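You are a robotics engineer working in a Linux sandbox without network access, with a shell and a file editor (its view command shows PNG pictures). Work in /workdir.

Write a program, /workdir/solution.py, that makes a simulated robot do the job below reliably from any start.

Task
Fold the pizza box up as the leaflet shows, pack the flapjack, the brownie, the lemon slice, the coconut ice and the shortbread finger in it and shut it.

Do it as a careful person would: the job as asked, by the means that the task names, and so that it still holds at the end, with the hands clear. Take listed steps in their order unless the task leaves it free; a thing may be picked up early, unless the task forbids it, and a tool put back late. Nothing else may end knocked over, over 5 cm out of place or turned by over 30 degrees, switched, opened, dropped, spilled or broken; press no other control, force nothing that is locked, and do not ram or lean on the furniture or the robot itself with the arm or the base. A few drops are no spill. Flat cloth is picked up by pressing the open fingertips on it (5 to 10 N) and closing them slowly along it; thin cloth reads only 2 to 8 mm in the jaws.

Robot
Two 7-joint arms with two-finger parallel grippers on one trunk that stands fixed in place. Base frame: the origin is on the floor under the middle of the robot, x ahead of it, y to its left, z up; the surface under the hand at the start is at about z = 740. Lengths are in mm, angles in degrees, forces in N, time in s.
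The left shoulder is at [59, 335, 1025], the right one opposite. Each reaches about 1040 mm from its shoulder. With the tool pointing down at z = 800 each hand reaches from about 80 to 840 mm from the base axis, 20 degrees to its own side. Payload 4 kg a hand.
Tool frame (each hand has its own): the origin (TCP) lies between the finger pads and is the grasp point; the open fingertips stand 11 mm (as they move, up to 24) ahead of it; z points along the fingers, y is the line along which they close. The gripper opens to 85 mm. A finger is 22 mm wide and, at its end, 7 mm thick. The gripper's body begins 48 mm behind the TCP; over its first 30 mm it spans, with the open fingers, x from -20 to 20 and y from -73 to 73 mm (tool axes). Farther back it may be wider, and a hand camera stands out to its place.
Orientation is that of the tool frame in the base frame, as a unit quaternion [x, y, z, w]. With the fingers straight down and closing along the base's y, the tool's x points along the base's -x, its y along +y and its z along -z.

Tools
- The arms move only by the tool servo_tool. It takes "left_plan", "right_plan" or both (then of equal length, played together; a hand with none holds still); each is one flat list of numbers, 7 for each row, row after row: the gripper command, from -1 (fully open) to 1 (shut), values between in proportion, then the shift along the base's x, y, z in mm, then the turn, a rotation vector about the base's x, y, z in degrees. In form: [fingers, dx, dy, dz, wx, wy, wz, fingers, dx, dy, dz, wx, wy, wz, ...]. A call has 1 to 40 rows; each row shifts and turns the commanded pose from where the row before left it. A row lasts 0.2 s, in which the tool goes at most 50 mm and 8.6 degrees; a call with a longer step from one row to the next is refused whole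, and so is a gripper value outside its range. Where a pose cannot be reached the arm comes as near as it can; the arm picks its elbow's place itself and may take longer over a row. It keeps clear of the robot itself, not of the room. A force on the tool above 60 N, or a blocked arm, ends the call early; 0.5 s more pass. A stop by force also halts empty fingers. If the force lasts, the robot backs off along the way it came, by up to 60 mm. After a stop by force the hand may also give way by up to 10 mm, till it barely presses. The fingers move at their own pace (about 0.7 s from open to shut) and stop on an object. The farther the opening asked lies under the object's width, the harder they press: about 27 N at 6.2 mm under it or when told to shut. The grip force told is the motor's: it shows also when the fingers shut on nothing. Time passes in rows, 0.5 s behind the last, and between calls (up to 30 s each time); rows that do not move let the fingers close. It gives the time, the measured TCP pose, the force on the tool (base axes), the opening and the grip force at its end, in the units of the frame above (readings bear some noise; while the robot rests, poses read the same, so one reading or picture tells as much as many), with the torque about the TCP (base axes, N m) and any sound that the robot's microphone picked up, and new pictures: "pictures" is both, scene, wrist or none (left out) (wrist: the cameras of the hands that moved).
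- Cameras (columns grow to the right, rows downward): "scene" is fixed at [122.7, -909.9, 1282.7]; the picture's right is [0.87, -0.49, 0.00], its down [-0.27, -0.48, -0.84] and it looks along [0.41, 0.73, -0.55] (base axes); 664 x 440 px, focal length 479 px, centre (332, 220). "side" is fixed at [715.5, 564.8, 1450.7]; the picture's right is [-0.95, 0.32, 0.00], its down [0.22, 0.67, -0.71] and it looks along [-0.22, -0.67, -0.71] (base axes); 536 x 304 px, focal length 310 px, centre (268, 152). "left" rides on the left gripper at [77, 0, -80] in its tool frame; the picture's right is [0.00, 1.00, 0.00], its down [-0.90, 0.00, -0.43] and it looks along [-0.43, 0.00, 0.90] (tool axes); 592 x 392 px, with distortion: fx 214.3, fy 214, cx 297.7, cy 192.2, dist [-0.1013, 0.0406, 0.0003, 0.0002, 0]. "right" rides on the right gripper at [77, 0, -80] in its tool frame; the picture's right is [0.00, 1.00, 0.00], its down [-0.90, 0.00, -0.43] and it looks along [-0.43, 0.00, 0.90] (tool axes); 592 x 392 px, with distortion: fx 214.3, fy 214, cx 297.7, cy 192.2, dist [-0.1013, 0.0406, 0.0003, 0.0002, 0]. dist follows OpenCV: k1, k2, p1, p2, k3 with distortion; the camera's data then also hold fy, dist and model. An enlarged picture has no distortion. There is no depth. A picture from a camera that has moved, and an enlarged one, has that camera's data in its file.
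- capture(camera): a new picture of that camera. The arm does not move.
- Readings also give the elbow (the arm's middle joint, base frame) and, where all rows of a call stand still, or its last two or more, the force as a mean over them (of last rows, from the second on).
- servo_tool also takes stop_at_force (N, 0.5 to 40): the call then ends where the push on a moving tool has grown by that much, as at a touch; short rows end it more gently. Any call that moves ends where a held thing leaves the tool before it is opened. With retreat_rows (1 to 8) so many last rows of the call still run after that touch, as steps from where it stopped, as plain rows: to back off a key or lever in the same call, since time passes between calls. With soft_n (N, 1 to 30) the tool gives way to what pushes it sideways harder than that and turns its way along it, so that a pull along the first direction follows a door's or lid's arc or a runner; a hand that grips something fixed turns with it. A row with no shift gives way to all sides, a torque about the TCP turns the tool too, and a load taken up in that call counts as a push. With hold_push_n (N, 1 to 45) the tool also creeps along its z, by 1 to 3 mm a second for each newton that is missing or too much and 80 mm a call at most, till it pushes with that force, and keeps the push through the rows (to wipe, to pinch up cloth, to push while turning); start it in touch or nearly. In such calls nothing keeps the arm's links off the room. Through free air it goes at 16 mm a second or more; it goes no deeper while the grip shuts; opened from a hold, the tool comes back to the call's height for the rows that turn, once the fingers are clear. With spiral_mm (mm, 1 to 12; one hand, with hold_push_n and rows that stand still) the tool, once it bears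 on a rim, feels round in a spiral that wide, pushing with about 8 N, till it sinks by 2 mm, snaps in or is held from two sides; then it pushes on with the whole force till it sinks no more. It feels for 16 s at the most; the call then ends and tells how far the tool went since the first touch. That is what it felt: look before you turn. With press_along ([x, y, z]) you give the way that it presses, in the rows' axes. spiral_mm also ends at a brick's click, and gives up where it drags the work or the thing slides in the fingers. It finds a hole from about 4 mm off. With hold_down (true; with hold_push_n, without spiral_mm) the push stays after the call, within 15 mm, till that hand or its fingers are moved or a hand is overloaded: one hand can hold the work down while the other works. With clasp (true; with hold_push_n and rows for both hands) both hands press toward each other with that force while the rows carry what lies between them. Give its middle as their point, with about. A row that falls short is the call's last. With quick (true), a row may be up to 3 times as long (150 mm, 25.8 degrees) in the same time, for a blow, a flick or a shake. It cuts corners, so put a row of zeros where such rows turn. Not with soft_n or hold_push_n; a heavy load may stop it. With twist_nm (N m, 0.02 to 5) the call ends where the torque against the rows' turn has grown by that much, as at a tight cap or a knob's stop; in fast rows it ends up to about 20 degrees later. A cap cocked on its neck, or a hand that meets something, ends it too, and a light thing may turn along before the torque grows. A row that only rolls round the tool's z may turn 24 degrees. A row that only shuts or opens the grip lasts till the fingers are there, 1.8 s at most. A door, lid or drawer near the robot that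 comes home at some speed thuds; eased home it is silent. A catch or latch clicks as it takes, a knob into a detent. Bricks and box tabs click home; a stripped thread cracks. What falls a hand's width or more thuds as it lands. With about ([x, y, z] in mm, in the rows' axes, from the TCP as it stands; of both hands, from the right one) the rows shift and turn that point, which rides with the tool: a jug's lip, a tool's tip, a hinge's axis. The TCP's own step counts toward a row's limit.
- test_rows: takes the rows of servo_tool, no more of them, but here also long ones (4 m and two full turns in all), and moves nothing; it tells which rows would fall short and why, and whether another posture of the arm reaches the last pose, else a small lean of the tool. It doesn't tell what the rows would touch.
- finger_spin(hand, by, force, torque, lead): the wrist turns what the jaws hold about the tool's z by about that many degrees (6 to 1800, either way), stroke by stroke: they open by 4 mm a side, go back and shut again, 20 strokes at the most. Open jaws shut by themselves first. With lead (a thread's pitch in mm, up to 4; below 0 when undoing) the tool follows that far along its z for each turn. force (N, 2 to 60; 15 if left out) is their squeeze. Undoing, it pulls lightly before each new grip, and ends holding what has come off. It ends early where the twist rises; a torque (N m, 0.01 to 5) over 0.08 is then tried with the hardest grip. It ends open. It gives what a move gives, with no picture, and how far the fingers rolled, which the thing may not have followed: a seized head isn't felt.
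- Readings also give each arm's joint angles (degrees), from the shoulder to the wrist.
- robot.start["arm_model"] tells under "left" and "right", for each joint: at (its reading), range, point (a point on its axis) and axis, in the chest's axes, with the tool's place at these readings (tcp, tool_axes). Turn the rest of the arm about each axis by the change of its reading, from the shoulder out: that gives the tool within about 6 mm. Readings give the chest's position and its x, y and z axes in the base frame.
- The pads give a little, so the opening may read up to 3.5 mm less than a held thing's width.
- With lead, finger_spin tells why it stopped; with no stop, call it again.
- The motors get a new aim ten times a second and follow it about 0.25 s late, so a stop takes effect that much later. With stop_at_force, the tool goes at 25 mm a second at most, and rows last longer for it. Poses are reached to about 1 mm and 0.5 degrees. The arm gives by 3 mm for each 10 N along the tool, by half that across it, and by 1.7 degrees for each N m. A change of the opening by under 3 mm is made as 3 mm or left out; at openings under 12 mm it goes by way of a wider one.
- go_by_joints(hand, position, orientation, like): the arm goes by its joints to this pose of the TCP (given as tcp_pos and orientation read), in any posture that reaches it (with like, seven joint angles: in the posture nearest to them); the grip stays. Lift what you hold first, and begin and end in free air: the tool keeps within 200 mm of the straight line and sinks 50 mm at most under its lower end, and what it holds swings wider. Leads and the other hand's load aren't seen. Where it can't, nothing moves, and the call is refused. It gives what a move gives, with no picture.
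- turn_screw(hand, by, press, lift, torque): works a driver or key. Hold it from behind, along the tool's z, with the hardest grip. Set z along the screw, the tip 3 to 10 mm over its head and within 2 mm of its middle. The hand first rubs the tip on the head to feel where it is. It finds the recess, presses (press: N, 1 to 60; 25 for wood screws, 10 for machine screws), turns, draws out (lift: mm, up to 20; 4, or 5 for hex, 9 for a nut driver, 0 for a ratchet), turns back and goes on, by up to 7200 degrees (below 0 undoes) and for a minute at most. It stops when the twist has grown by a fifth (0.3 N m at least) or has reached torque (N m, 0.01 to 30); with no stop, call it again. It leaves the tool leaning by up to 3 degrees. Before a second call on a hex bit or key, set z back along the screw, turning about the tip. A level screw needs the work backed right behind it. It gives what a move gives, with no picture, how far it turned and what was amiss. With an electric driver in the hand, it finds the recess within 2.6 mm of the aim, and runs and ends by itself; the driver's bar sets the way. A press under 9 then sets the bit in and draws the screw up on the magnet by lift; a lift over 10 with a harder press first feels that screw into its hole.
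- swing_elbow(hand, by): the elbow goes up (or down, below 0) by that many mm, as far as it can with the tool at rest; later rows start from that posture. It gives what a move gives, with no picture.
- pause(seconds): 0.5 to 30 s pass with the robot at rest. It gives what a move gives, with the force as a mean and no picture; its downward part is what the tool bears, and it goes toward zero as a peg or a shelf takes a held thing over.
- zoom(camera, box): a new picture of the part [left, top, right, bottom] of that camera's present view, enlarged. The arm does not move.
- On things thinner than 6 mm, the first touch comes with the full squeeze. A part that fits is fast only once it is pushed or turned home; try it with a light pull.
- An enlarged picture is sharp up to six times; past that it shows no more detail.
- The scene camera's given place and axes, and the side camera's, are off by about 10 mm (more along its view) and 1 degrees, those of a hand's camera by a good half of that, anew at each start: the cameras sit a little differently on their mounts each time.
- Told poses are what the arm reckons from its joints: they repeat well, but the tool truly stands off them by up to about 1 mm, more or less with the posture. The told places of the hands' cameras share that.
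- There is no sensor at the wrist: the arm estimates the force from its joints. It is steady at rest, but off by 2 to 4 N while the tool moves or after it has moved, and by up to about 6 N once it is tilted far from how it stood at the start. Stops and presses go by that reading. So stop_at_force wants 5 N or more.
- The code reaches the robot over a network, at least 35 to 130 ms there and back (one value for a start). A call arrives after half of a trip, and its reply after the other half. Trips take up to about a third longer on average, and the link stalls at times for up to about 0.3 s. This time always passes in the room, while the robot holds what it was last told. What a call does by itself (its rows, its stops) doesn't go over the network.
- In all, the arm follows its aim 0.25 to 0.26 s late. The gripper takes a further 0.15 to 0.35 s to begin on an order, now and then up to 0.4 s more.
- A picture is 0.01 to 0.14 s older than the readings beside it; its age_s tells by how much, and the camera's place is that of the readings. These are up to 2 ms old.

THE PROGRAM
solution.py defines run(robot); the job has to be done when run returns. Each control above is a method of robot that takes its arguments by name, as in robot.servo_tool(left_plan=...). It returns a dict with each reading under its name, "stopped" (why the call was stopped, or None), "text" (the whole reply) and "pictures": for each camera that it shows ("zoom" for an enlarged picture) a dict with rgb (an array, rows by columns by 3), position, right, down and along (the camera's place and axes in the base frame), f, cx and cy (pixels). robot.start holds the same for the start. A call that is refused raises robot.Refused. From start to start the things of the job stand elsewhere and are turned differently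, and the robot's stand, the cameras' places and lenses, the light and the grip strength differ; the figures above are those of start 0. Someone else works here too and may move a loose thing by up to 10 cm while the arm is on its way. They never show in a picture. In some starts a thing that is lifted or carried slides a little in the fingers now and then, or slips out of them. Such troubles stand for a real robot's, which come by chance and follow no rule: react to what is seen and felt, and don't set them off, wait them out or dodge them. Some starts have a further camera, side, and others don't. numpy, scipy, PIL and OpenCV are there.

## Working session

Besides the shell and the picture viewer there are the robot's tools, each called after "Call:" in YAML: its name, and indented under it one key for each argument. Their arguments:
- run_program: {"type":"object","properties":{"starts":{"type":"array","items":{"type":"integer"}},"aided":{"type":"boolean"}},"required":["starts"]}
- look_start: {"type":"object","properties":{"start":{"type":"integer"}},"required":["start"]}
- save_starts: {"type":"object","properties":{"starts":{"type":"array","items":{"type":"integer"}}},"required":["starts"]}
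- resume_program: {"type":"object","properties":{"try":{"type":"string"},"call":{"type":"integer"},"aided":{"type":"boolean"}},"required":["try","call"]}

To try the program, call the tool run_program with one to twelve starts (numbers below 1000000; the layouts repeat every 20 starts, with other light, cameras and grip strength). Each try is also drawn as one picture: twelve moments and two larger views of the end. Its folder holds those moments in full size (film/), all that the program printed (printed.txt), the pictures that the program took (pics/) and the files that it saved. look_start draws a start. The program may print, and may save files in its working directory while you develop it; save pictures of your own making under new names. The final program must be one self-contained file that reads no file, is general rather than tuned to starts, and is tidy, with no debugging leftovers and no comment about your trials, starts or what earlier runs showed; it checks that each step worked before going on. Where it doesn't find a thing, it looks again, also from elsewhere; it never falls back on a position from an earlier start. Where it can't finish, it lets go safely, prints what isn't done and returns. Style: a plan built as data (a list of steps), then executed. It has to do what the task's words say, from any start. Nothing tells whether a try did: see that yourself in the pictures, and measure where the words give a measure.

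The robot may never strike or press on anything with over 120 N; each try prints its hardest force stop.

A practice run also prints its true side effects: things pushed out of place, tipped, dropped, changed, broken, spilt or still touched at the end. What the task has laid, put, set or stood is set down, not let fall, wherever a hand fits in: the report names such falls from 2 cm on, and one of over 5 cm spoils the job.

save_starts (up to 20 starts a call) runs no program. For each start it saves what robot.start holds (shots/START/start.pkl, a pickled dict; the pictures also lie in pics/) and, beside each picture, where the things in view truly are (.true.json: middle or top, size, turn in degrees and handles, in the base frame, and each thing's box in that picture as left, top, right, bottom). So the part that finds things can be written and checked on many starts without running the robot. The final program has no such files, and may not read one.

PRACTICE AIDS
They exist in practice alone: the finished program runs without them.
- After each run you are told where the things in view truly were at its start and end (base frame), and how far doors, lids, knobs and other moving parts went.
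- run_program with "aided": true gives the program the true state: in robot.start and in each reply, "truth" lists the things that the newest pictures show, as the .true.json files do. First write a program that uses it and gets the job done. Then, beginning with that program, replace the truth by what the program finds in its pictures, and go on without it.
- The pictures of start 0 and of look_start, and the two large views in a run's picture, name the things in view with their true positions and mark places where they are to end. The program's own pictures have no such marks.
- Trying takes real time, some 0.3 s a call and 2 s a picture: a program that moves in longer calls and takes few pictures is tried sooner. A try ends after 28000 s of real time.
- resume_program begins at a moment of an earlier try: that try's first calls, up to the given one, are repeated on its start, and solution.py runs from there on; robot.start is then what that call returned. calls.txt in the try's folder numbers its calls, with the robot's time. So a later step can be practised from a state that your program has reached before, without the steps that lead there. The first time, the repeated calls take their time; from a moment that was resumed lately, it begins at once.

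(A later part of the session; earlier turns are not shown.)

```bash
cd /workdir; cat src/e_job.py src/d_survey.py src/g_pack.py src/h_plan.py
```

```text
# ---------------------------------------------------------------------------------------------
# The work place
# ---------------------------------------------------------------------------------------------

@dataclass(frozen=True)
class Hold:
    """One hand pressing on a point of the box. `tool` is as for `leaning`, in the box frame."""
    hand: str
    point: tuple
    tool: tuple
    width: float
    force: float

    def way_up(self, axes):
        """The way to come and go: along the fingers where they lean over the tray, else straight."""
        return -axes[:, 2] / -axes[2, 2] if self.tool[1] < -0.8 else UP

    def pose(self, job, height):
        pose = job.box.tip(self.point, leaning(*self.tool), self.width)
        if self.width == 0:
            pose = job.hands[self.hand].within_reach(pose)
        return pose.shifted(tip_drop(pose.axes, self.width) * UP + height * self.way_up(pose.axes))


@dataclass(frozen=True)
class Site:
    """A place for the box. At a `yaw` of 180 its right side lies along the table's edge.

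    Its middle is `inset` in from the edge, but `least_x` from the robot, and `room` from the cakes.
    The nearer the edge, the farther (by `spread`) it lies out past the right shoulder."""
    inset: float
    y: float
    least_x: float = 0
    spread: float = 0
    room: float = 15
    play: float = 5
    yaw: float = 180


class Job:
    """The two hands and what is known of the things on the table."""

    def __init__(self, robot):
        self.robot = robot
        self.hands = {name: Hand(robot, name) for name in SHOULDERS}
        self.left, self.right = self.hands["left"], self.hands["right"]
        self.eyes = {hand: Eye(robot, hand) for hand in self.hands.values()}
        self.box = self.edge = self.hold = None
        self.cakes = {}

    def travel(self, hand, pose, over_lid=True):
        """Go to a pose over the top of the box, or only of its tray."""
        hand.travel(pose, max(self.box.top() + 60, 115) if over_lid else 100)

    def lookout(self, hand, shift=(0, 0, 0)):
        """The pose from which a hand sees its half of the box."""
        if hand is self.left:
            point, lean = vec(17, -150, 250), -0.25
        else:
            point, lean = vec(17, 290 if self.hold is ON_LID else 170, 250), 0.25
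        point[2] = max(point[2], self.box.top() + 50)
        return hand.within_reach(self.box.tip(point + shift, leaning(0, lean, 180), 85))

    def free_hands(self):
        return [hand for hand in self.hands.values() if not hand.holding]

    def views(self):
        return [self.eyes[hand].view() for hand in self.free_hands()]

    def glance(self):
        """Locate the box from where the free hands are. Tells whether it was seen."""
        return locate_box(self.box, self.views())

    def go_to(self, poses):
        """Take hands to their poses, first the one that makes room for the other."""
        for hand in sorted(poses, key=lambda hand: (hand.place[1] - poses[hand].place[1]) * SHOULDERS[hand.name][1]):
            self.travel(hand, poses[hand])

    def look(self):
        """Locate the box from the lookouts, or failing that from around them."""
        for shift in ((0, 0, 0), (-40, 0, 40), (50, 0, 60)):
            self.go_to({hand: self.lookout(hand, shift) for hand in self.free_hands()})
            if self.glance():
                return
        raise Failed("the box is not to be seen")

    def approach(self, *holds):
        """Bring hands down to their holds, looking on the way whether the box is still there."""
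        for attempt in range(5):
            hovering = [hold.pose(self, 85) for hold in holds]
            self.go_to({self.hands[hold.hand]: pose for hold, pose in zip(holds, hovering)})
            if not self.glance() and attempt % 2 == 0:
                self.look()
            elif all(np.linalg.norm(hold.pose(self, 85).place - pose.place) < 10 for hold, pose in zip(holds, hovering)):
                move_hands({self.hands[hold.hand]: [hold.pose(self, 22).slow(3), hold.pose(self, 2).slow(3)]
                            for hold in holds})
                return
        raise Failed("the box does not stay in its place")

    def take_hold(self, hold):
        """Change to this hold on the box, or to none."""
        if self.hold and hold is not self.hold:
            self.release()
            self.look()
        if hold and hold is not self.hold:
            self.approach(hold)
            self.hold = hold
            self.hands[hold.hand].press(hold.force)
            if hold is ON_LID:
                self.box.rock("back wall", "base")
                self.look()

    def release(self):
        hand = self.hands[self.hold.hand]
        hand.let_go(70 * self.hold.way_up(hand.axes))
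        if self.hold is ON_LID:
            self.box.rock("base", "back wall")
        self.hold = None

    def past_edge(self, y):
        """The x in the box frame at which a finger, at this y, hangs just clear of the table's edge."""
        return self.edge.inset(self.box.point(0, y, 0)) + 25

    def box_at(self, site):
        """The box as it would stand at a site, or as near to the right of it as the cakes allow."""
        cakes = [cake.corners()[:4] for cake in self.cakes.values() if not self.is_packed(cake)]
        wanted = site.y + site.spread * (self.edge.x - 320)
        for y in np.arange(wanted, wanted - 150, -10):
            x = max(self.edge.x + self.edge.slope * y + site.inset, site.least_x)
            goal = replace(self.box, x=x, y=y, yaw=site.yaw - bearing((1, self.edge.slope)))
            on_the_way = [self.box.between(goal, share) for share in np.linspace(0.1, 1, 10)]
            if all(goal.gap(cake) >= site.room and box.gap(cake) >= min(12, self.box.gap(cake) - 1)
                   for cake in cakes for box in on_the_way):
                return goal
        raise Failed("the cakes leave no room for the box")

    def is_packed(self, cake):
        corners = np.array([self.box.local(corner) for corner in cake.corners()])
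        return bool(np.all(np.abs(corners[:, :2] - (0, 2)) < 80))

    def withdraw(self):
        """Let go of everything and lift the hands clear. A hand that the other one hinders gets a second turn."""
        for hand in 2 * sorted(self.hands.values(), key=lambda hand: hand.holding):
            try:
                if self.hold and self.hold.hand == hand.name:
                    self.release()
                hand.let_go()
                hand.sync()
                if hand.place[2] < TABLE + 270:
                    hand.move(Pose(vec(*hand.place[:2], TABLE + 290)))
            except (Failed, self.robot.Refused) as trouble:
                print(f"The {hand.name} hand could not withdraw: {trouble}.")


# ---------------------------------------------------------------------------------------------
# Finding things
# ---------------------------------------------------------------------------------------------

POSTURE = vec(-15, 28, -45, 85, 20, 75, 55)  # joint angles from which either arm reaches all over the box


def find_blank(job):
    """Bring both arms into their working posture, high over the table, and look for the blank."""
    for x, y, z in ((0, 0, 0), (-40, -60, 50), (40, 60, 50)):
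        for hand, place, azimuth in ((job.left, (470, 60, 1030), 270), (job.right, (450, -330, 1030), 90)):
            hand.go_by_joints(vec(x, y, z) + place, leaning(0, 0, azimuth), POSTURE)
        views, job.box = job.views(), Box(460, -220, 175)
        search_box(job.box, views, 200, 50)
        if fit_box(replace(job.box), views, list(job.eyes.values()), (12, 9, 6, 4))[0] > 80:
            return True
    return False


def calibrate(job):
    """Work out from the flat blank, seen two ways round, how the cameras truly sit. Then find the table's edge."""
    box, views = job.box, []
    across = {hand: hand.within_reach(box.tip((0, y, 230), leaning(0, y / 1500, azimuth), 85))
              for hand, y, azimuth in ((job.left, -150, 90), (job.right, 170, 270))}
    for poses in (across, {hand: job.lookout(hand) for hand in across}):
        job.go_to(poses)
        views += job.views()
    search_box(box, views[2:], 130, 35)
    count, share = fit_box(box, views, list(job.eyes.values()), (12, 9, 9, 6, 4, 3, 3))
    job.edge = locate_edge(views, box.y)
    return bool(count > 400 and share > 0.92)


def count_cakes(job):
    """Look over the left part of the table, from ever more places, until all the cakes are found."""
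    hand, views = job.left, []
    for inset, y, azimuth in ((190, job.box.y + 160, 360), (170, 40, 270), (190, 90, 360), (100, 120, 300), (260, -20, 320)):
        job.travel(hand, hand.within_reach(Pose(vec(job.edge.x + inset, y, 1020), leaning(0, 0, azimuth), 85)))
        views.append(job.eyes[hand].view())
        if len(views) > 2 and len(cakes := find_cakes(views, job.edge)) == len(SIZES):
            job.cakes = cakes
            return
    raise Failed("not all of the cakes are to be seen")


def spot_cake(job, name):
    """Find a cake near where it should be, from where the left hand is. Tells whether it was there."""
    cake = job.cakes[name]
    cake.z = TABLE + CARD * (job.box.gap([(cake.x, cake.y)]) < 0)
    seen, misfit = fit_cake(cake, [job.eyes[job.left].view()], 20, 20)
    if misfit > WORST_MISFIT:
        return False
    job.cakes[name] = seen
    return bool(np.hypot(seen.x - cake.x, seen.y - cake.y) < 12 and abs(wrap(seen.yaw - cake.yaw)) < 12)


# ---------------------------------------------------------------------------------------------
# Packing
# ---------------------------------------------------------------------------------------------

GIVES = (3, 3.8)  # how much narrower than a cake the jaws are told to go: enough to carry it, too little to spoil it
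CARRY = 60  # how high over the base a cake is carried
PLAY = 14  # how much wider than a cake the jaws come down over it


def grasp_pose(cake, azimuth, lean, width, height=0.0):
    """Jaws round a cake with the camera towards `azimuth` and the wrist leaning away from it."""
    ahead = spin(azimuth)[:, 0]
    axes = tool_axes(lean * np.cross(ahead, UP), azimuth)
    tip = vec(cake.x, cake.y, cake.z + 2.5 + 11 * sin(lean) + height) + 7 * sin(lean) * ahead
    return Pose(tip - tip_length(width) * axes[:, 2], axes, width)


def choose_grasp(job, cake, lean, across_length):
    """The camera's azimuth and the width of the best grasp: in reach, with room for the fingers."""
    others = [cv2.convexHull(other.corners()[:, :2].astype(np.float32))
              for other in job.cakes.values() if other.name != cake.name]
    choices = []
    for quarter in range(4):
        azimuth, width = cake.yaw + 90 * quarter, cake.size[1 - quarter % 2]
        pose = grasp_pose(cake, azimuth, lean, width)
        fingers = [vec(cake.x, cake.y, 0) + spin(azimuth) @ (x, side * (width / 2 + y), 0)
                   for x in (-11, 0, 11) for y in (0, PLAY / 2 + 7) for side in (-1, 1)]
        room = min([10, job.box.gap(fingers) + 10 * (job.box.gap([(cake.x, cake.y)]) < 0)] +
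                   [-cv2.pointPolygonTest(hull, (x, y), True) for hull in others for x, y, _ in fingers])
        reach = np.linalg.norm(pose.place - WRIST_BACK * pose.axes[:, 2] - SHOULDERS["left"])
        strain = abs(reach - np.clip(reach, REACH[0] + 15, REACH[1])) + 0.02 * abs(job.left.roll(pose.place, pose.axes) - 290)
        misfit = abs(width - cake.size[0 if across_length else 1])
        if width + PLAY <= 85:
            choices.append((strain + 8 * max(3 - room, 0) - 0.2 * room + min(3 * misfit, 25), azimuth, width))
    return min(choices)[1:]


def is_gripping(hand):
    """Whether a cake is in the jaws. Its push is small and the reading noisy, so a low one is taken again."""
    for _ in range(4):
        if hand.read("grasp_force") >= 0.4:
            return True
        hand.move(Pose())
    return False


def reach_cake(job, name, lean, across_length):
    """Bring the open jaws down round a cake, once it has been seen under them. Returns the grasp."""
    hand = job.left
    for attempt in range(6):
        cake = job.cakes[name]
        azimuth, width = choose_grasp(job, cake, lean, across_length)
        job.travel(hand, replace(grasp_pose(cake, azimuth, lean, width, 75), width=width + PLAY), over_lid=False)
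        if spot_cake(job, name):
            azimuth += job.cakes[name].yaw - cake.yaw
            down = replace(grasp_pose(job.cakes[name], azimuth, lean, width), width=width + PLAY)
            hand.move(down.shifted(35 * UP).slow(2), down.slow(3))
            return azimuth, width
        if job.cakes[name] is cake or attempt == 3:
            count_cakes(job)
    raise Failed(f"the {name} does not stay in its place")


def take(hand, width):
    """Close the jaws gently on a cake of this width, and a little farther if they don't feel it."""
    for give in GIVES:
        hand.grip(width - give, rows=5)
        if is_gripping(hand):
            return True
        hand.grip(width + 8)
    return False


def carry(job, over_slot):
    """Take the gripped cake over its slot and lower it. Tells whether it stayed in the jaws."""
    hand = job.left
    for _ in range(3):
        hand.travel(over_slot(CARRY), over_slot(CARRY).place[2] - TABLE)
        job.glance()
        if np.linalg.norm(over_slot(CARRY).place - hand.place) < 8:
            break
    for path in ([over_slot(CARRY), over_slot(26).slow(2)], [over_slot(16), over_slot(0.7).slow(3)]):
        if not is_gripping(hand):
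            return False
        hand.move(*path)
    return True


def pack(job, name, slot, azimuth, lean, across_length=False):
    """Carry a cake to its slot in the box and set it down there."""
    hand, box = job.left, job.box
    grasp, width = reach_cake(job, name, lean, across_length)
    cake = job.cakes[name]

    def in_slot():
        x, y, z = box.point(*slot, CARD)
        return replace(cake, x=x, y=y, z=z, yaw=cake.yaw + box.yaw + azimuth - grasp)

    def over_slot(height):
        return replace(grasp_pose(in_slot(), box.yaw + azimuth, lean, width, height), width=hand.width)

    arrived = take(hand, width) and carry(job, over_slot)
    hand.grip(width + 8)
    hand.move(Pose(vec(*hand.place[:2], TABLE + 105), rows=2))
    if arrived:
        job.cakes[name] = in_slot()
    if not (arrived and spot_cake(job, name)):
        count_cakes(job)
    return job.is_packed(job.cakes[name]) and arrived


# ---------------------------------------------------------------------------------------------
# The plan
# ---------------------------------------------------------------------------------------------

@dataclass(frozen=True)
class Step:
    """An action done under a hold. It has worked if it doesn't say otherwise and the creases in
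    `angles` are then seen within their bounds."""
    name: str
    action: Callable
    arguments: tuple = ()
    hold: Hold = None
    angles: dict = field(default_factory=dict)
    tries: int = 3


def at_least(angle, *names):
    return {name: (angle, 180) for name in names}


SIDE_OUT = Site(105, -290, least_x=337, play=4)
FRONT_OUT = Site(48, -285, spread=0.55)
TO_PACK = Site(100, -200, least_x=435, room=45, play=10)
TO_SHUT = Site(120, -120, least_x=455, play=14, yaw=165)

PLAN = [
    Step("find the blank", find_blank, tries=1),
    Step("measure the cameras and the table's edge", calibrate),
    Step("find the cakes", count_cakes),
    Step("bring the blank to the edge", drag, (SIDE_OUT,), tries=6),
    Step("raise the right side", fold_flap, ("right side", 100, 0.5), BY_RIGHT, at_least(35, "right side")),
    Step("break the far creases", break_far_creases, (), ON_FAR_CORNER, at_least(12, "left side", "left lid wing")),
    Step("set the right side upright", fold_flap, ("right side", 150, 10), BY_RIGHT, at_least(81, "right side")),
    Step("raise the left side", fold_flap, ("left side", 100, 0.5), BY_LEFT, at_least(35, "left side")),
    Step("set the left side upright", fold_flap, ("left side", 150, 10), BY_LEFT, at_least(81, "left side")),
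    Step("fold the back ears in", fold_ears, ("back", 143, 3), BY_LEFT,
         at_least(65, "left back ear", "right back ear")),
    Step("fold the front ears in", fold_ears, ("front", 143, 3), BY_RIGHT,
         at_least(70, "left front ear", "right front ear")),
    Step("bring the front panels over the edge", drag, (FRONT_OUT,), tries=6),
    Step("raise the front wall", raise_front_wall, (), BY_RIGHT, at_least(25, "front wall")),
    Step("roll the inner wall down and lock it", roll_inner_wall, (), BY_RIGHT, at_least(80, "front wall"), tries=4),
    Step("bring the lid's wing over the edge", slide, (FRONT_OUT,)),
    Step("press the back ears home", fold_ears, ("back", 160, 6), BY_LEFT,
         at_least(85, "left back ear", "right back ear")),
    Step("raise the back wall", raise_back_wall, (), BY_LEFT, at_least(12, "back wall")),
    Step("fold the left wing", fold_flap, ("left lid wing", 110, 1), ON_LID, at_least(42, "left lid wing")),
    Step("fold the right wing", fold_flap, ("right lid wing", 110, 1), ON_LID, at_least(42, "right lid wing")),
    Step("raise the lid's flap", fold_flap, ("lid flap", 100, 0.5), ON_LID, at_least(35, "lid flap")),
    Step("fold the lid's flap over", fold_flap, ("lid flap", 174, 10), ON_LID, at_least(92, "lid flap")),
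    Step("slide the box back onto the table", slide, (TO_PACK,)),
    Step("pack the flapjack", pack, ("flapjack", (-36, 42), 90, 20), tries=5),
    Step("pack the brownie", pack, ("brownie", (36, 54), 90, 20), tries=5),
    Step("pack the lemon slice", pack, ("lemon slice", (-36, -34), 90, 10), tries=5),
    Step("pack the coconut ice", pack, ("coconut ice", (36, -52), 90, 10, True), tries=5),
    Step("pack the shortbread finger", pack, ("shortbread finger", (36, -1), 180, 15), tries=5),
    Step("bring the box between the hands", slide, (TO_SHUT,)),
    Step("shut the lid", shut_lid, (), ON_FRONT_WALL, {"back wall": (80, 100), "lid": (82, 100)}),
]


def perform(job, step):
    reason = "it did not come out right"
    for _ in range(step.tries):
        try:
            job.take_hold(step.hold)
            worked = step.action(job, *step.arguments) is not False
            if step.angles:
                job.look()
        except Failed as trouble:
            worked, reason = False, str(trouble)
            job.withdraw()
            job.box.doubts.update(dict.fromkeys(step.angles, 30))
            job.look()
        if worked and all(low <= job.box.angles[name] <= high for name, (low, high) in step.angles.items()):
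            return
    raise Failed(reason)


def run(robot):
    job = Job(robot)
    for index, step in enumerate(PLAN):
        try:
            perform(job, step)
        except (Failed, robot.Refused) as trouble:
            print(f"Could not {step.name}: {trouble}.")
            print("Not done:", "; ".join(later.name for later in PLAN[index:]))
            job.withdraw()
            return
    print("The box is folded, packed and shut.")
```

```bash
cd /workdir; cat src/f_fold.py; cat dev/shim1.py; cat mk1.sh rs.sh sm.sh; cat dev/cv1.py
```

```text
# ---------------------------------------------------------------------------------------------
# Folding. A crease springs back to about half of its bend, and to a little more if it is held.
# ---------------------------------------------------------------------------------------------

WINGS_IN = 145  # the lid's angle to the table from which the sides hold its wings

BY_RIGHT = Hold("right", (-10, 45, CARD), (0, 0.3, 270), 60, 32)
BY_LEFT = Hold("left", (0, -45, CARD), (0, -0.25, 90), 56, 32)
ON_FAR_CORNER = Hold("right", (-111, 130, CARD), (-0.1, 0, 180), 76, 32)
ON_LID = Hold("left", (-5, 215, CARD), (0, -0.9, 90), 36, 30)
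ON_FRONT_WALL = Hold("left", (0, -97, 52), (0, -0.6, 90), 0, 12)
ROUND_FRONT_WALL = Hold("left", (0, -93, 34), (0, 0, 180), 40, 0)


@dataclass(frozen=True)
class Push:
    """The hand that pushes a flap up, the point of the crease where it does so, and how it leans."""
    hand: str
    crease: tuple
    length: float
    tool: tuple

    def axes(self, job, outward):
        """The tool's axes in the box frame, such that the hand can get to the flap's edge."""
        rim = vec(*self.crease, 0) + self.length * vec(*outward, 0)
        return spin(-job.box.yaw) @ job.hands[self.hand].within_reach(job.box.tip(rim, leaning(*self.tool))).axes


PUSHES = {
    "right side": Push("left", (SIDE_X, -55), WALL, (0.4, -0.3, 90)),
    "left side": Push("right", (-SIDE_X, 55), WALL, (-0.5, 0.2, 330)),
    "right lid wing": Push("right", (WING_X, 275), WING, (0.4, 0.5, 270)),
    "left lid wing": Push("right", (-WING_X, 270), WING, (-0.5, 0.2, 270)),
    "lid flap": Push("right", (70, FLAP_Y), FLAP, (0, 0.6, 180)),
}


def is_at(box, goal, play):
    off = goal.local(box.point(0, 0, 0))
    return bool(abs(off[0]) < play and abs(off[1]) < 3 * play and abs(wrap(goal.yaw - box.yaw)) < play / 3)


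def over_edge(path, outward):
    """This path, which starts under an overhanging flap, with the way down past the flap's edge."""
    x, y, _ = path[0].place + tip_length(0) * path[0].axes[:, 2]
    cramped = x < PLATFORM[0] and y > PLATFORM[1]
    if cramped:
        path = [pose.shifted(pose.axes[:, 2] * min((TABLE - 12 - pose.place[2]) / pose.axes[2, 2] - tip_length(0), 0))
                for pose in path]
    beside = path[0].shifted(outward * (11 if cramped else 17))
    return [beside.shifted(-30 * beside.axes[:, 2]), beside.slow(2), *path]


def drag(job, site):
    """Drag the open blank to a site, with one finger pressing on its base and one on its lid."""
    box, goal = job.box, job.box_at(site)
    if is_at(box, goal, site.play):
        return True
    on_lid = next((y for y in (270, 230, 190) if job.edge.inset(box.point(0, y, 0)) > 30), 150)
    job.approach(Hold("left", (0, -30, CARD), (0, -0.2, 180), 0, 10),
                 Hold("right", (0, on_lid, CARD), (0, 0.2, 180), 0, 10))
    pushing = dict(hold_push_n=10, hold_down=True, press_along=[0, 0, -1])
    move_hands({hand: [Pose(rows=4)] for hand in job.free_hands()}, **pushing)
    # The fingers slip a little, and the arms' give is taken out by a last run along the edge.
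    end = box.between(goal, 1.08)
    stages = [box.between(replace(end, y=end.y - 30), share) for share in np.linspace(0.25, 1, 4)] + [replace(end, y=end.y + 6)]
    paths = {}
    for hand in job.free_hands():
        hand.holding, tip = True, hand.place + tip_length(0) * hand.axes[:, 2]
        paths[hand] = [Pose(hand.place + stage.point(*box.local(tip)) - tip) for stage in stages]
    move_hands(paths, step=25, **pushing)
    for hand in paths:
        hand.let_go(70 * UP)
    box.x, box.y, box.yaw = goal.x, goal.y, goal.yaw
    job.look()
    return is_at(box, goal, 1.3 * site.play)


def slide(job, site):
    """Slide the locked tray to a site by its front wall."""
    box, goal, hand = job.box, job.box_at(site), job.left
    if is_at(box, goal, site.play):
        return True
    job.approach(ROUND_FRONT_WALL)
    hand.grip(0, rows=5)
    grip = box.local(hand.place), spin(-box.yaw) @ hand.axes
    hand.move(Pose(goal.point(*grip[0]), spin(goal.yaw) @ grip[1]), step=25)
    hand.grip(ROUND_FRONT_WALL.width)
    hand.move(Pose(hand.place + 70 * UP))
    box.x, box.y, box.yaw = goal.x, goal.y, goal.yaw
    job.look()
    return is_at(box, goal, 1.3 * site.play)


def break_far_creases(job):
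    """Tip the blank up by its raised side, against its held far flaps, so that these come to stand off the table."""
    box, hand, tool = job.box, job.left, leaning(0, -0.3, 90)

    def jaws(tipped, width=0, out=0, rows=1):
        return box.tip((2 * SIDE_X * cos(tipped) - SIDE_X + out, -10, 24 + 2 * SIDE_X * sin(tipped)), tool, width, rows)

    job.travel(hand, jaws(0, 66, WALL / 2 * cos(box.angles["right side"])))
    hand.move(jaws(0, rows=6), Pose(rows=3))
    hand.move(*map(jaws, steps(0, 62, 6)), Pose(rows=10), *map(jaws, steps(62, 26, 6)))
    hand.move(jaws(24, 66, 8, rows=5), Pose(rows=2))
    hand.move(Pose(hand.place + box.vector(10, -20, 60)))
    job.release()
    box.expect("right side", box.angles["right side"], 15)
    box.expect("left side", 22, 10)
    box.expect("left lid wing", 20, 10)


def fold_flap(job, name, peak, seconds):
    """Get a finger behind a flap, push it over to `peak` and hold it there."""
    box, push = job.box, PUSHES[name]
    if name == "lid flap":
        push = replace(push, crease=(np.clip(job.past_edge(FLAP_Y + FLAP), 66, 78), FLAP_Y))
    hand, outward = job.hands[push.hand], PANELS[name].outward
    tool = push.axes(job, outward)

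    def swing(angles, bite):
        return box.swing((*push.crease, HINGE), outward, push.length, tool, angles, bite)

    rest = box.angles[name]
    over_the_edge = not name.startswith("left")
    start = max(rest - 20, -6 if over_the_edge else 22)
    path = swing(steps(start, peak), 0.4 * push.length if rest < 35 else 0.27 * push.length)
    path = path if over_the_edge else above_table(path)
    away = box.vector(*outward, 0)
    first, *way = over_edge(path, away) if over_the_edge and rest < 35 else [path[0].shifted(18 * away), *path]
    job.travel(hand, first)
    hand.move(*way, path[-1].shifted(-6 * UP if name.endswith("side") and peak > 140 else 0).slow(2))
    job.robot.pause(seconds=seconds)
    rest = max(rest, (0.5 if seconds < 5 else 0.59) * peak)
    back = swing(steps(peak, max(rest - 25, 50)), 0.27 * push.length)
    hand.move(*back, back[-1].shifted(15 * away + 60 * UP))
    box.expect(name, rest, 15)


def fold_ears(job, end, peak, seconds):
    """Sweep the two ears at one end of the sides inwards."""
    box = job.box
    hand, tool = (job.right, leaning(0, 0.3, 270)) if end == "back" else (job.left, leaning(0, -0.2, 120))
    for side in ("left", "right"):
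        name, stand = f"{side} {end} ear", box.angles[f"{side} side"]
        across, straight = vec(*PANELS[f"{side} side"].outward, 0), vec(*PANELS[name].outward, 0)
        inward = UP * cos(stand) - across * sin(stand)
        crease = SIDE_X * across + EAR_Y * straight + 22 * (across * cos(stand) + UP * sin(stand))
        again = box.angles[name] > 45
        path = []
        for angle in steps(55, peak, 14) if again else [-60, *steps(-30, peak, 14)]:
            point = crease + 40 * (straight * cos(angle) + inward * sin(angle))
            point += 11 * (straight * sin(angle) - inward * cos(angle))
            path.append(hand.within_reach(box.tip((*point[:2], 20 if again else 15), tool)))
        job.travel(hand, path[0])
        hand.move(*path, path[-1].slow(5 * seconds))
        hand.move(*path[:-7:-1], path[-6].shifted(70 * UP))
        box.expect(name, 0.58 * peak, 15)


def raise_front_wall(job):
    """Lift the front panels where they overhang the table, and push them over towards the base."""
    box, tool = job.box, leaning(0, -0.6, 180)
    lift = box.swing((job.past_edge(-190), -WALL_Y, HINGE), (0, -1), 101, tool, [-3, *steps(0, 56, 7)], 20)
    push = [box.tip(point, tool, rows=2) for point in (
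        (72, -130, 66), (71, -112, 80), (70, -98, 86), (70, -80, 84), (70, -66, 72), (70, -61, 60))]
    job.travel(job.left, lift[0].shifted(box.vector(0, -20, 0)))
    job.left.move(*lift, *push, push[-1].slow(2))
    job.left.move(push[4], push[3], box.tip((70, -110, 88), tool, rows=2), box.tip((70, -160, 85), tool, rows=2))
    box.expect("front wall", 45, 15)
    box.expect("wall top", 35, 25)
    box.expect("inner wall", 20, 20)


def roll_inner_wall(job):
    """Roll the inner wall down with open jaws astride the wall, then press its tabs into their slots.

    The outer finger props the front wall. The inner one stays close to the wall's top, so that the
    top crease bends first, and carries no load downwards while the tabs brush over the base."""
    box, hand = job.box, job.left

    def jaws(outer, inner, rows=3):
        outer, inner = vec(0, *outer), vec(0, *inner)
        _, ahead, up = inner - outer
        return box.tip((outer + inner) / 2, leaning(0, -up / ahead, 180), np.hypot(ahead, up), rows)

    if box.angles["front wall"] < 75:
        job.travel(hand, jaws((-190, 42), (-164, 73)))
        hand.move(jaws((-130, 42), (-104, 73)), jaws((-99, 40), (-73, 71)))
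        for height, inner in ((22, (-73, 52)), (22, (-67, 44)), (21, (-68, 36)), (20, (-72, 30)), (18, (-76, 26)),
                              (12, (-70, 18)), (8, (-63, 10)), (9, (-73, 10)), (10, (-81, 11))):
            hand.move(jaws((-99, height), inner))
    else:
        job.travel(hand, jaws((-110, 12), (-70, 12)))
    pinch, tool = replace(jaws((-98, 12), (-88.5, 12), 6), width=0), leaning(0, -0.2, 180)
    replies = [hand.move(pinch, Pose(rows=10)), hand.move(Pose(width=40, rows=4)), hand.move(Pose(hand.place + 70 * UP))]
    hand.move(box.tip((0, -93, 80), tool, rows=4), box.tip((0, -93, 56), tool, rows=2))
    replies.append(hand.press(18, rows=12))
    hand.let_go()
    locked = any("click" in reply["text"] for reply in replies)
    for name in ("front wall", "wall top", "inner wall", "left side", "right side", "left front ear", "right front ear"):
        box.expect(name, 90, 3 if locked else 15)
    return locked


def raise_back_wall(job):
    """Stand the back wall and the lid up by the wing that overhangs the table."""
    box = job.box
    path = box.swing((105, WALL_Y, HINGE), (0, 1), 218, leaning(0, 0.6, 180), [-2, *steps(0, 98, 6)], 22)
    job.travel(job.right, path[0].shifted(box.vector(0, 25, 0)))
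    job.right.move(*path, path[-1].slow(5))
    job.right.move(*path[:3:-1], path[4].shifted(box.vector(0, 50, 0)))
    box.expect("back wall", 25, 15)
    box.expect("lid", 3, 8)


def astride_wing(box, side, angle, lid_x, wing_x, depth, off=0):
    """Open jaws with one finger on the lid's back and one on a wing's, for the lid at `angle` to the table.

    The hand stays nearly upright, so the finger on the wing is farther up the lid than the other.
    From WINGS_IN on, that finger stands off and the hand only follows the lid."""
    def lid_axes(angle):
        return vec(0, cos(angle), sin(angle)), vec(0, sin(angle), -cos(angle))

    across, (along, back) = vec(*PANELS[f"{side} lid wing"].outward, 0), lid_axes(min(angle, WINGS_IN))
    wrist = unit(0.2 * across + vec(0, 0.1 if side == "left" else -0.15, 1))
    corners = 0, 0
    for _ in range(4):
        jaws = (wing_x - lid_x) * across - (depth + HINGE) * back + corners[0] - corners[1]
        skew = -(jaws @ wrist) / (along @ wrist)
        jaws += skew * along
        camera = unit(np.cross(wrist, jaws))
        camera *= np.sign(camera @ (across + back))
        corners = [-11 * camera * np.clip(5 * camera @ face, -1, 1) for face in (back, across)]
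    jaws += 28 * unit(jaws) * (angle > WINGS_IN)
    along, back = lid_axes(angle)
    on_lid = vec(0, WALL_Y, WALL + 2) + (142 - skew) * along + lid_x * across + (HINGE + off) * back
    tool = np.column_stack([camera, np.cross(-wrist, camera), -wrist])
    return box.tip(on_lid - corners[0] + jaws / 2, tool, np.linalg.norm(jaws), 2)


def shut_lid(job):
    """Swing the lid over, and squeeze its wings in while they enter. Their spring then holds it shut."""
    box, left, right, tool = job.box, job.left, job.right, leaning(0, 0.7, 180)
    lift = []
    for angle in steps(np.clip(box.angles["back wall"] + box.angles["lid"] - 18, 8, 104), 116, 6):
        wall = np.clip(angle - box.angles["lid"], 0, 90)
        crease = (-60, WALL_Y + WALL * cos(wall), HINGE + WALL * sin(wall))
        lift += above_table(box.swing(crease, (0, 1), FLAP_Y - LID_Y, tool, [angle], 25 if angle < 93 else 35))
    behind = lift[0].shifted(box.vector(0, 45, 0))
    job.travel(right, replace(behind, place=vec(*behind.place[:2], TABLE + 280)))
    right.set_elbow(-55)  # out of the way of the left wrist
    job.travel(right, behind)
    box.expect("back wall", 45, 30)
    box.expect("lid", 35, 30)
    right.move(*lift, astride_wing(box, "left", 116, 68, 104, 12))
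    left.let_go(box.vector(0, -20, 45))
    job.hold = None
    beside = astride_wing(box, "right", 116, 68, 104, 12, off=35)
    left.move(box.tip((120, -130, 150), leaning(0.2, -0.5, 60)), beside.shifted(box.vector(70, -30, 20)), beside,
              astride_wing(box, "right", 116, 68, 104, 12))
    angles = *steps(117, WINGS_IN, 6), 146, 146, 153, 160, 167, 174, 181.5, 181.5
    sweep = [(116, 66, 96, 18), (116, 63, 88, 21), *((angle, 60, 83, 22) for angle in angles)]
    move_hands({left: [astride_wing(box, "right", *stage) for stage in sweep],
                right: [astride_wing(box, "left", *stage) for stage in sweep]})
    move_hands({hand: [Pose(hand.place + 80 * UP)] for hand in (left, right)})
    job.robot.pause(seconds=3)
    box.expect("back wall", 90, 10)
    box.expect("lid", 90, 20)
    for name in ("left lid wing", "right lid wing", "lid flap"):
        box.expect(name, 90, 5)


# ---- logging shim (the program does not use the truth)
import pickle, time
np.set_printoptions(precision=1, suppress=True, linewidth=200)
SH={'right side':'RS','left side':'LS','right front ear':'RF','left front ear':'LF','right back ear':'RB','left back ear':'LB','front wall':'FW','wall top':'WT','inner wall':'IW','back wall':'BW','lid':'LID','right lid wing':'RW','left lid wing':'LW','lid flap':'FL','base':'B'}
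def log(*a):
    with open('log.txt','a') as f: print(*a,file=f)
def tt(r): return {t['name'].replace('pizza box ',''):t for t in r.get('truth',[])}
def tpose(T):
    t=T['pizza box']; yaw=t['yaw']
    ys=[np.degrees(np.arctan2(*(np.array(v['axis'])[1::-1])))+o for k,o in(('back wall',0),('front wall',180),('right side',90),('left side',-90)) if (v:=T.get(k))]
    yaw+=np.mean([0]+[(y-yaw+180)%360-180 for y in ys]); c=vec(*t['centre'])+spin(yaw)@vec(0,-96.5*(1-cos(t['tilt'])),0)
    return c[0],c[1],yaw%360,t['tilt']
class Spy:
    def __init__(s,r): s.r=r; s.n=N0; s.T={}; s.new={}; s.start=r.start; s.Refused=r.Refused; s.step=''; s.T.update(tt(r.start)); s.pics=[]; s.t=0; s.states={}; s.job=None
    def __getattr__(s,k):
        f=getattr(s.r,k)
        def g(**kw):
            r=f(**kw); s.n+=1; s.T.update(tt(r)); s.t=r.get('time_s',s.t)
            if k!='capture': s.new={}
            else: s.new.update(tt(r))
            if r['stopped'] and ('held thing' not in r['stopped'] or s.step.startswith('pack')): log(f'   [{s.n}] stop:',r['stopped'][:90])
            if k=='servo_tool' and s.step.startswith('pack') and 'left_plan' in kw and VERBOSE[0]: log(f"   [{s.n}] cmd {(1-kw['left_plan'][-7])*42.5:.1f} w {r['left_width']} f {r['left_grasp_force']} z {r['left_tcp_pos'][2]} F {r['left_ft_force']}")
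            if 'left_joint angles' in r and 'right_joint angles' in r and k!='capture' and (G:=gap(r['left_joint angles'],r['right_joint angles'])[0])[0]<(400 if VERBOSE[0]==2 else 150): log(f'   [{s.n}] gap {G[0]:.0f} links {G[1:]} j3 {r["left_joint angles"][2]} {r["right_joint angles"][2]}')
            for l in r['text'].split('\n'):
                if 'heard' in l or 'short' in l: log(f'   [{s.n}]',l.replace('out of reach, approached as far as the arm can','')[:150])
            if k=='servo_tool' and s.step.startswith('roll') and r['left_grasp_force']>15: log(f"   [{s.n}] pinch w {r['left_width']} f {r['left_grasp_force']}")
            if k=='servo_tool' and s.step.startswith('pack') and 'left_plan' in kw and len(kw['left_plan'])==42 and not any(kw['left_plan'][1:7]): log(f"   [{s.n}] grip w {r['left_width']} f {r['left_grasp_force']}")
            if k=='capture':
                p=dict(r['pictures'][kw['camera']]); p['rgb']=cv2.imencode('.png',p['rgb'])[1]
                s.pics.append(dict(n=s.n,step=s.step,cam=kw['camera'],pic=p,truth=dict(s.T),box=s.job.box and pickle.loads(pickle.dumps(s.job.box.__dict__))))
            return r
        return g
import pickle,numpy as np
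from scipy.spatial.transform import Rotation as Rt
AM={'left': {'at': [-9.54, 26.31, -36.81, 86.09, 16.11, 73.0, 150.83], 'range': [[-175.0, 175.0], [-126.0, 126.0], [-175.0, 175.0], [2.0, 145.0], [-175.0, 175.0], [-117.0, 117.0], [-175.0, 175.0]], 'point': [[60.0, 330.0, -128.4], [59.1, 335.3, 0.0], [150.0, 357.0, 188.6], [239.4, 366.9, 378.9], [411.0, 264.2, 319.5], [499.3, 214.7, 288.5], [499.1, 214.6, 121.0]], 'axis': [[0.0, 0.0, -1.0], [-0.1658, 0.9862, 0.0], [0.4371, 0.0735, 0.8964], [0.3969, 0.8786, -0.2656], [0.835, -0.4658, -0.2929], [0.4871, 0.8734, -0.0003], [-0.0006, 0.0, -1.0]], 'slides': [False, False, False, False, False, False, False], 'tcp': [499.0, 214.6, -21.0], 'tool_axes': [[-1.0, -0.0004, 0.0006], [-0.0004, 1.0, 0.0], [-0.0006, 0.0, -1.0]]}, 'right': {'at': [-27.88, 30.64, -65.49, 82.69, 27.8, 84.17, 142.76], 'range': [[-175.0, 175.0], [-126.0, 126.0], [-175.0, 175.0], [2.0, 145.0], [-175.0, 175.0], [-117.0, 117.0], [-175.0, 175.0]], 'point': [[60.0, -330.0, -128.4], [57.5, -334.8, 0.0], [149.3, -390.5, 181.0], [240.9, -436.0, 365.0], [402.9, -305.9, 347.0], [486.7, -242.0, 336.4], [486.8, -241.8, 169.0]], 'axis': [[0.0, 0.0, 1.0], [0.4677, 0.8839, 0.0], [-0.4505, 0.2384, -0.8604], [-0.4979, 0.7328, 0.4637], [-0.7924, -0.6018, 0.1002], [-0.6049, 0.7963, -0.0004], [-0.0014, -0.0005, 1.0]], 'slides': [False, False, False, False, False, False, False], 'tcp': [487.0, -241.7, 26.9], 'tool_axes': [[-1.0, 0.0004, -0.0014], [0.0004, 1.0, 0.0005], [0.0014, 0.0005, -1.0]]}}
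def fk(side,q):
    m=AM[side]; R=np.eye(3); t=np.zeros(3); P=[]
    for a,p,q0,qi in zip(m['axis'],m['point'],m['at'],q):
        p=np.array(p,float); P.append(R@p+t+(0,0,1024.8)); Ri=Rt.from_rotvec(np.array(a)*(qi-q0),degrees=True).as_matrix()
        t=t+R@(p-Ri@p); R=R@Ri
    return np.array(P+[R@np.array(m['tcp'])+t+(0,0,1024.8)]),R@np.array(m['tool_axes']).T
def gap(ql,qr):
    A,_=fk('left',ql); B,_=fk('right',qr); ts=np.linspace(0,1,12)[:,None]; best=[]
    for i in range(1,7):
        for j in range(1,7):
            a=A[i]+ts*(A[i+1]-A[i]); b=B[j]+ts*(B[j+1]-B[j]); best.append((np.linalg.norm(a[:,None]-b,axis=2).min().round(),i,j))
    return sorted(best)[:3]
SPY=[None]; N0=0; VERBOSE=[0]
_lb=locate_box; _fb=fit_box; LAST=[0]
def fit_box(*a,**k):
    LAST[0]=r=_fb(*a,**k); return r
def locate_box(box,views):
    old=vec(box.x,box.y,box.yaw); oa=dict(box.angles); od=dict(box.doubts); ok=_lb(box,views); T=SPY[0].new
    ch=[f"{SH[k]}={box.angles[k]:.0f}"+(f"({T[k]['now']:.0f})" if k in T else '') for k in SH if od[k]>=10 or abs(box.angles[k]-oa[k])>6]
    new=vec(box.x,box.y,box.yaw); err=new-tpose(T)[:3] if 'pizza box' in T else np.zeros(3); err[2]=wrap(err[2])
    bad=np.abs(err*(1,1,3)).max()>2.5
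    if ch or np.abs(new-old).max()>2 or not ok or bad or LAST[0][1]<0.85: log(f'   [{SPY[0].n}] {"box" if ok else "LOST"} {box.x:.0f},{box.y:.0f}/{box.yaw:.1f} d={(new-old).round()} q={LAST[0][0]:.0f}/{LAST[0][1]:.2f}',f'ERR={err}' if bad else '',*ch)
    return ok
_fc=fit_cake
def fit_cake(cake,views,span,swing):
    c,m=_fc(cake,views,span,swing); T=SPY[0].T
    if swing<90: log(f'   [{SPY[0].n}] {c.name[:4]} misfit {m:.2f} d={vec(c.x-cake.x,c.y-cake.y,c.yaw-cake.yaw)}',f"err={vec(c.x,c.y)-T[c.name]['centre'][:2]}" if c.name in T else '')
    return c,m
_fcs=find_cakes
def find_cakes(views,edge):
    C=_fcs(views,edge); T=SPY[0].T
    log(f'   [{SPY[0].n}] cakes',*[f"{n[:2]} {c.x:.0f},{c.y:.0f} m{_fc(c,views,0,0)[1]:.1f}"+(f" e{np.hypot(*(vec(c.x,c.y)-T[n]['centre'][:2])):.0f}" if n in T else '') for n,c in C.items()]); return C
_perform=perform; _run=run
def perform(job,step):
    s=job.robot; s.job=job; s.step=step.name; log(f'{step.name} @{s.n}')
    s.states[s.n]=pickle.loads(pickle.dumps(dict(step=step.name,box=job.box and job.box.__dict__,edge=job.edge and (job.edge.x,job.edge.slope),cakes={k:c.__dict__ for k,c in job.cakes.items()},
        hold=next((k for k,v in globals().items() if v is job.hold and isinstance(v,Hold)),None),eyes={e.name:(e.mount,e.table) for e in job.eyes.values()},
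        hands={h.name:(h.place,h.axes,h.width,h.holding) for h in job.hands.values()})))
    _perform(job,step)
    if step.action is calibrate: log('   mounts',*[e.mount for e in job.eyes.values()],f'edge {job.edge.x:.0f} {job.edge.slope:.4f} box {job.box.x:.0f},{job.box.y:.0f}/{job.box.yaw:.1f} q={LAST[0][0]:.0f}/{LAST[0][1]:.2f}',vec(job.box.x,job.box.y,job.box.yaw)-tpose(s.T)[:3] if 'pizza box' in s.T else '')
_wd=Job.withdraw
def withdraw(job):
    import sys; log('   WITHDRAW',sys.exc_info()[1]); _wd(job)
Job.withdraw=withdraw
_mh=move_hands
def move_hands(paths,**kw):
    want={h:[p for p in path if p.place is not None] for h,path in paths.items()}
    r=_mh(paths,**kw)
    for h,path in want.items():
        ds=[np.linalg.norm(p.place-WRIST_BACK*p.axes[:,2]-SHOULDERS[h.name]) for p in path if p.axes is not None]
        if ds and (min(ds)<245 or max(ds)>735): log(f'   [{SPY[0].n}] reach {h.name} {min(ds):.0f}..{max(ds):.0f}')
        e=np.linalg.norm(h.read('tcp_pos')-h.place); ea=np.linalg.norm(turn_between(Rotation.from_quat(h.read('orientation')).as_matrix(),h.axes))
        if (e>6 or ea>4) and not h.holding: log(f'   [{SPY[0].n}] off {h.name} {e:.0f}/{ea:.0f}',h.read('joint angles').round(),h.read('ft_force'))
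    return r
def run(robot):
    SPY[0]=s=Spy(robot); t0=time.time()
    try: _run(s)
    finally:
        log('end',s.n,s.t,'real',round(time.time()-t0)); pickle.dump(dict(pics=s.pics,states=s.states),open('data.pkl','wb'))
#!/bin/bash
cd /workdir; ./mk.sh src/a_base.py src/b_box.py src/c_sight.py src/e_job.py src/d_survey.py src/f_fold.py src/g_pack.py src/h_plan.py dev/shim1.py "$@"
#!/bin/bash
cd /workdir; echo "RUN='$1'; N0=$2" > /tmp/rs_args.py; shift; shift; ./mk1.sh /tmp/rs_args.py dev/res.py "$@"
#!/bin/bash
# compact summary of anomalies in runs
for d in "$@"; do echo "== $d $(tail -1 runs/$d/log.txt)"; python - runs/$d/log.txt <<'P'
import sys,re
step=''
for l in open(sys.argv[1]):
    l=l.rstrip()
    if not l.startswith(' '): step=l; continue
    bad=any(k in l for k in ('stop:','WITHDRAW','LOST','short by','ERR','reach ','cakes ')) 
    if 'cakes ' in l and step.startswith('find the cakes') and l.count(' m')==5 and max(map(int,re.findall(r' e(\d+)',l)+[0]))<6 and max(map(float,re.findall(r' m(-?[\d.]+)',l)))<2: bad=False
    if m:=re.search(r'misfit ([-\d.]+) d=\[(.*?)\] ?(?:err=\[(.*?)\])?',l):
        d=[abs(float(x)) for x in m[2].split()]; e=[abs(float(x)) for x in (m[3] or '0').split()]
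        bad=float(m[1])>2.2 or max(d)>9 or max(e)>7
    if m:=re.search(r'grip w [\d.]+ f ([\d.]+)',l): bad=float(m[1])<0.4 or float(m[1])>4
    if m:=re.search(r'q=(\d+)/([\d.]+)',l): bad|=float(m[2])<0.85 or int(m[1])<70
    if m:=re.search(r'\] box .*d=\[(.*?)\]',l): bad|=max(abs(float(x)) for x in m[1].split())>(25 if 'bring' in step else 12)
    if m:=re.search(r'gap (\d+) links \((\d), (\d)',l): bad=int(m[1])<(100 if m[2]==m[3]=='6' else 130)
    if m:=re.search(r'off \w+ (\d+)/(\d+)',l): bad=int(m[1])>13 or int(m[2])>4
    if bad: print(' ',step[:26],'|',l.strip()[:150])
P
done
exec(open('/workdir/dev/vt.py').read())
def survey(run,step='find the cakes'):
    D,eyes=load(run); st=[s for k,s in sorted(D['states'].items()) if s['edge']][0]
    ps=[p for p in D['pics'] if p['step']==step]
    return D,eyes,Edge(*st['edge']),Box(**st['box']),ps,[mkview(eyes,p) for p in ps]
def drawc(v,cakes,scale=1):
    im=cv2.resize(v.rgb,None,fx=scale,fy=scale,interpolation=cv2.INTER_CUBIC)
    for c in cakes:
        P=v.project(c.corners()[4:]); cv2.polylines(im,[np.int32(16*((P+.5)*scale-.5))],True,(0,0,255),1,cv2.LINE_AA,4)
        cv2.putText(im,c.name[:2],tuple(np.int32(P.max(0)*scale)),0,0.4,(0,0,255))
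    return im
if __name__=='__main__':
    rows=[]
    for run in sys.argv[1:]:
        D,eyes,edge,box,ps,views=survey(run); C=find_cakes(views,edge); print(run,edge,len(views))
        rows.append(np.hstack([drawc(v,C.values()) for v in views[:3]]))
    cv2.imwrite('/workdir/m.png',np.vstack(rows)[...,::-1])
```

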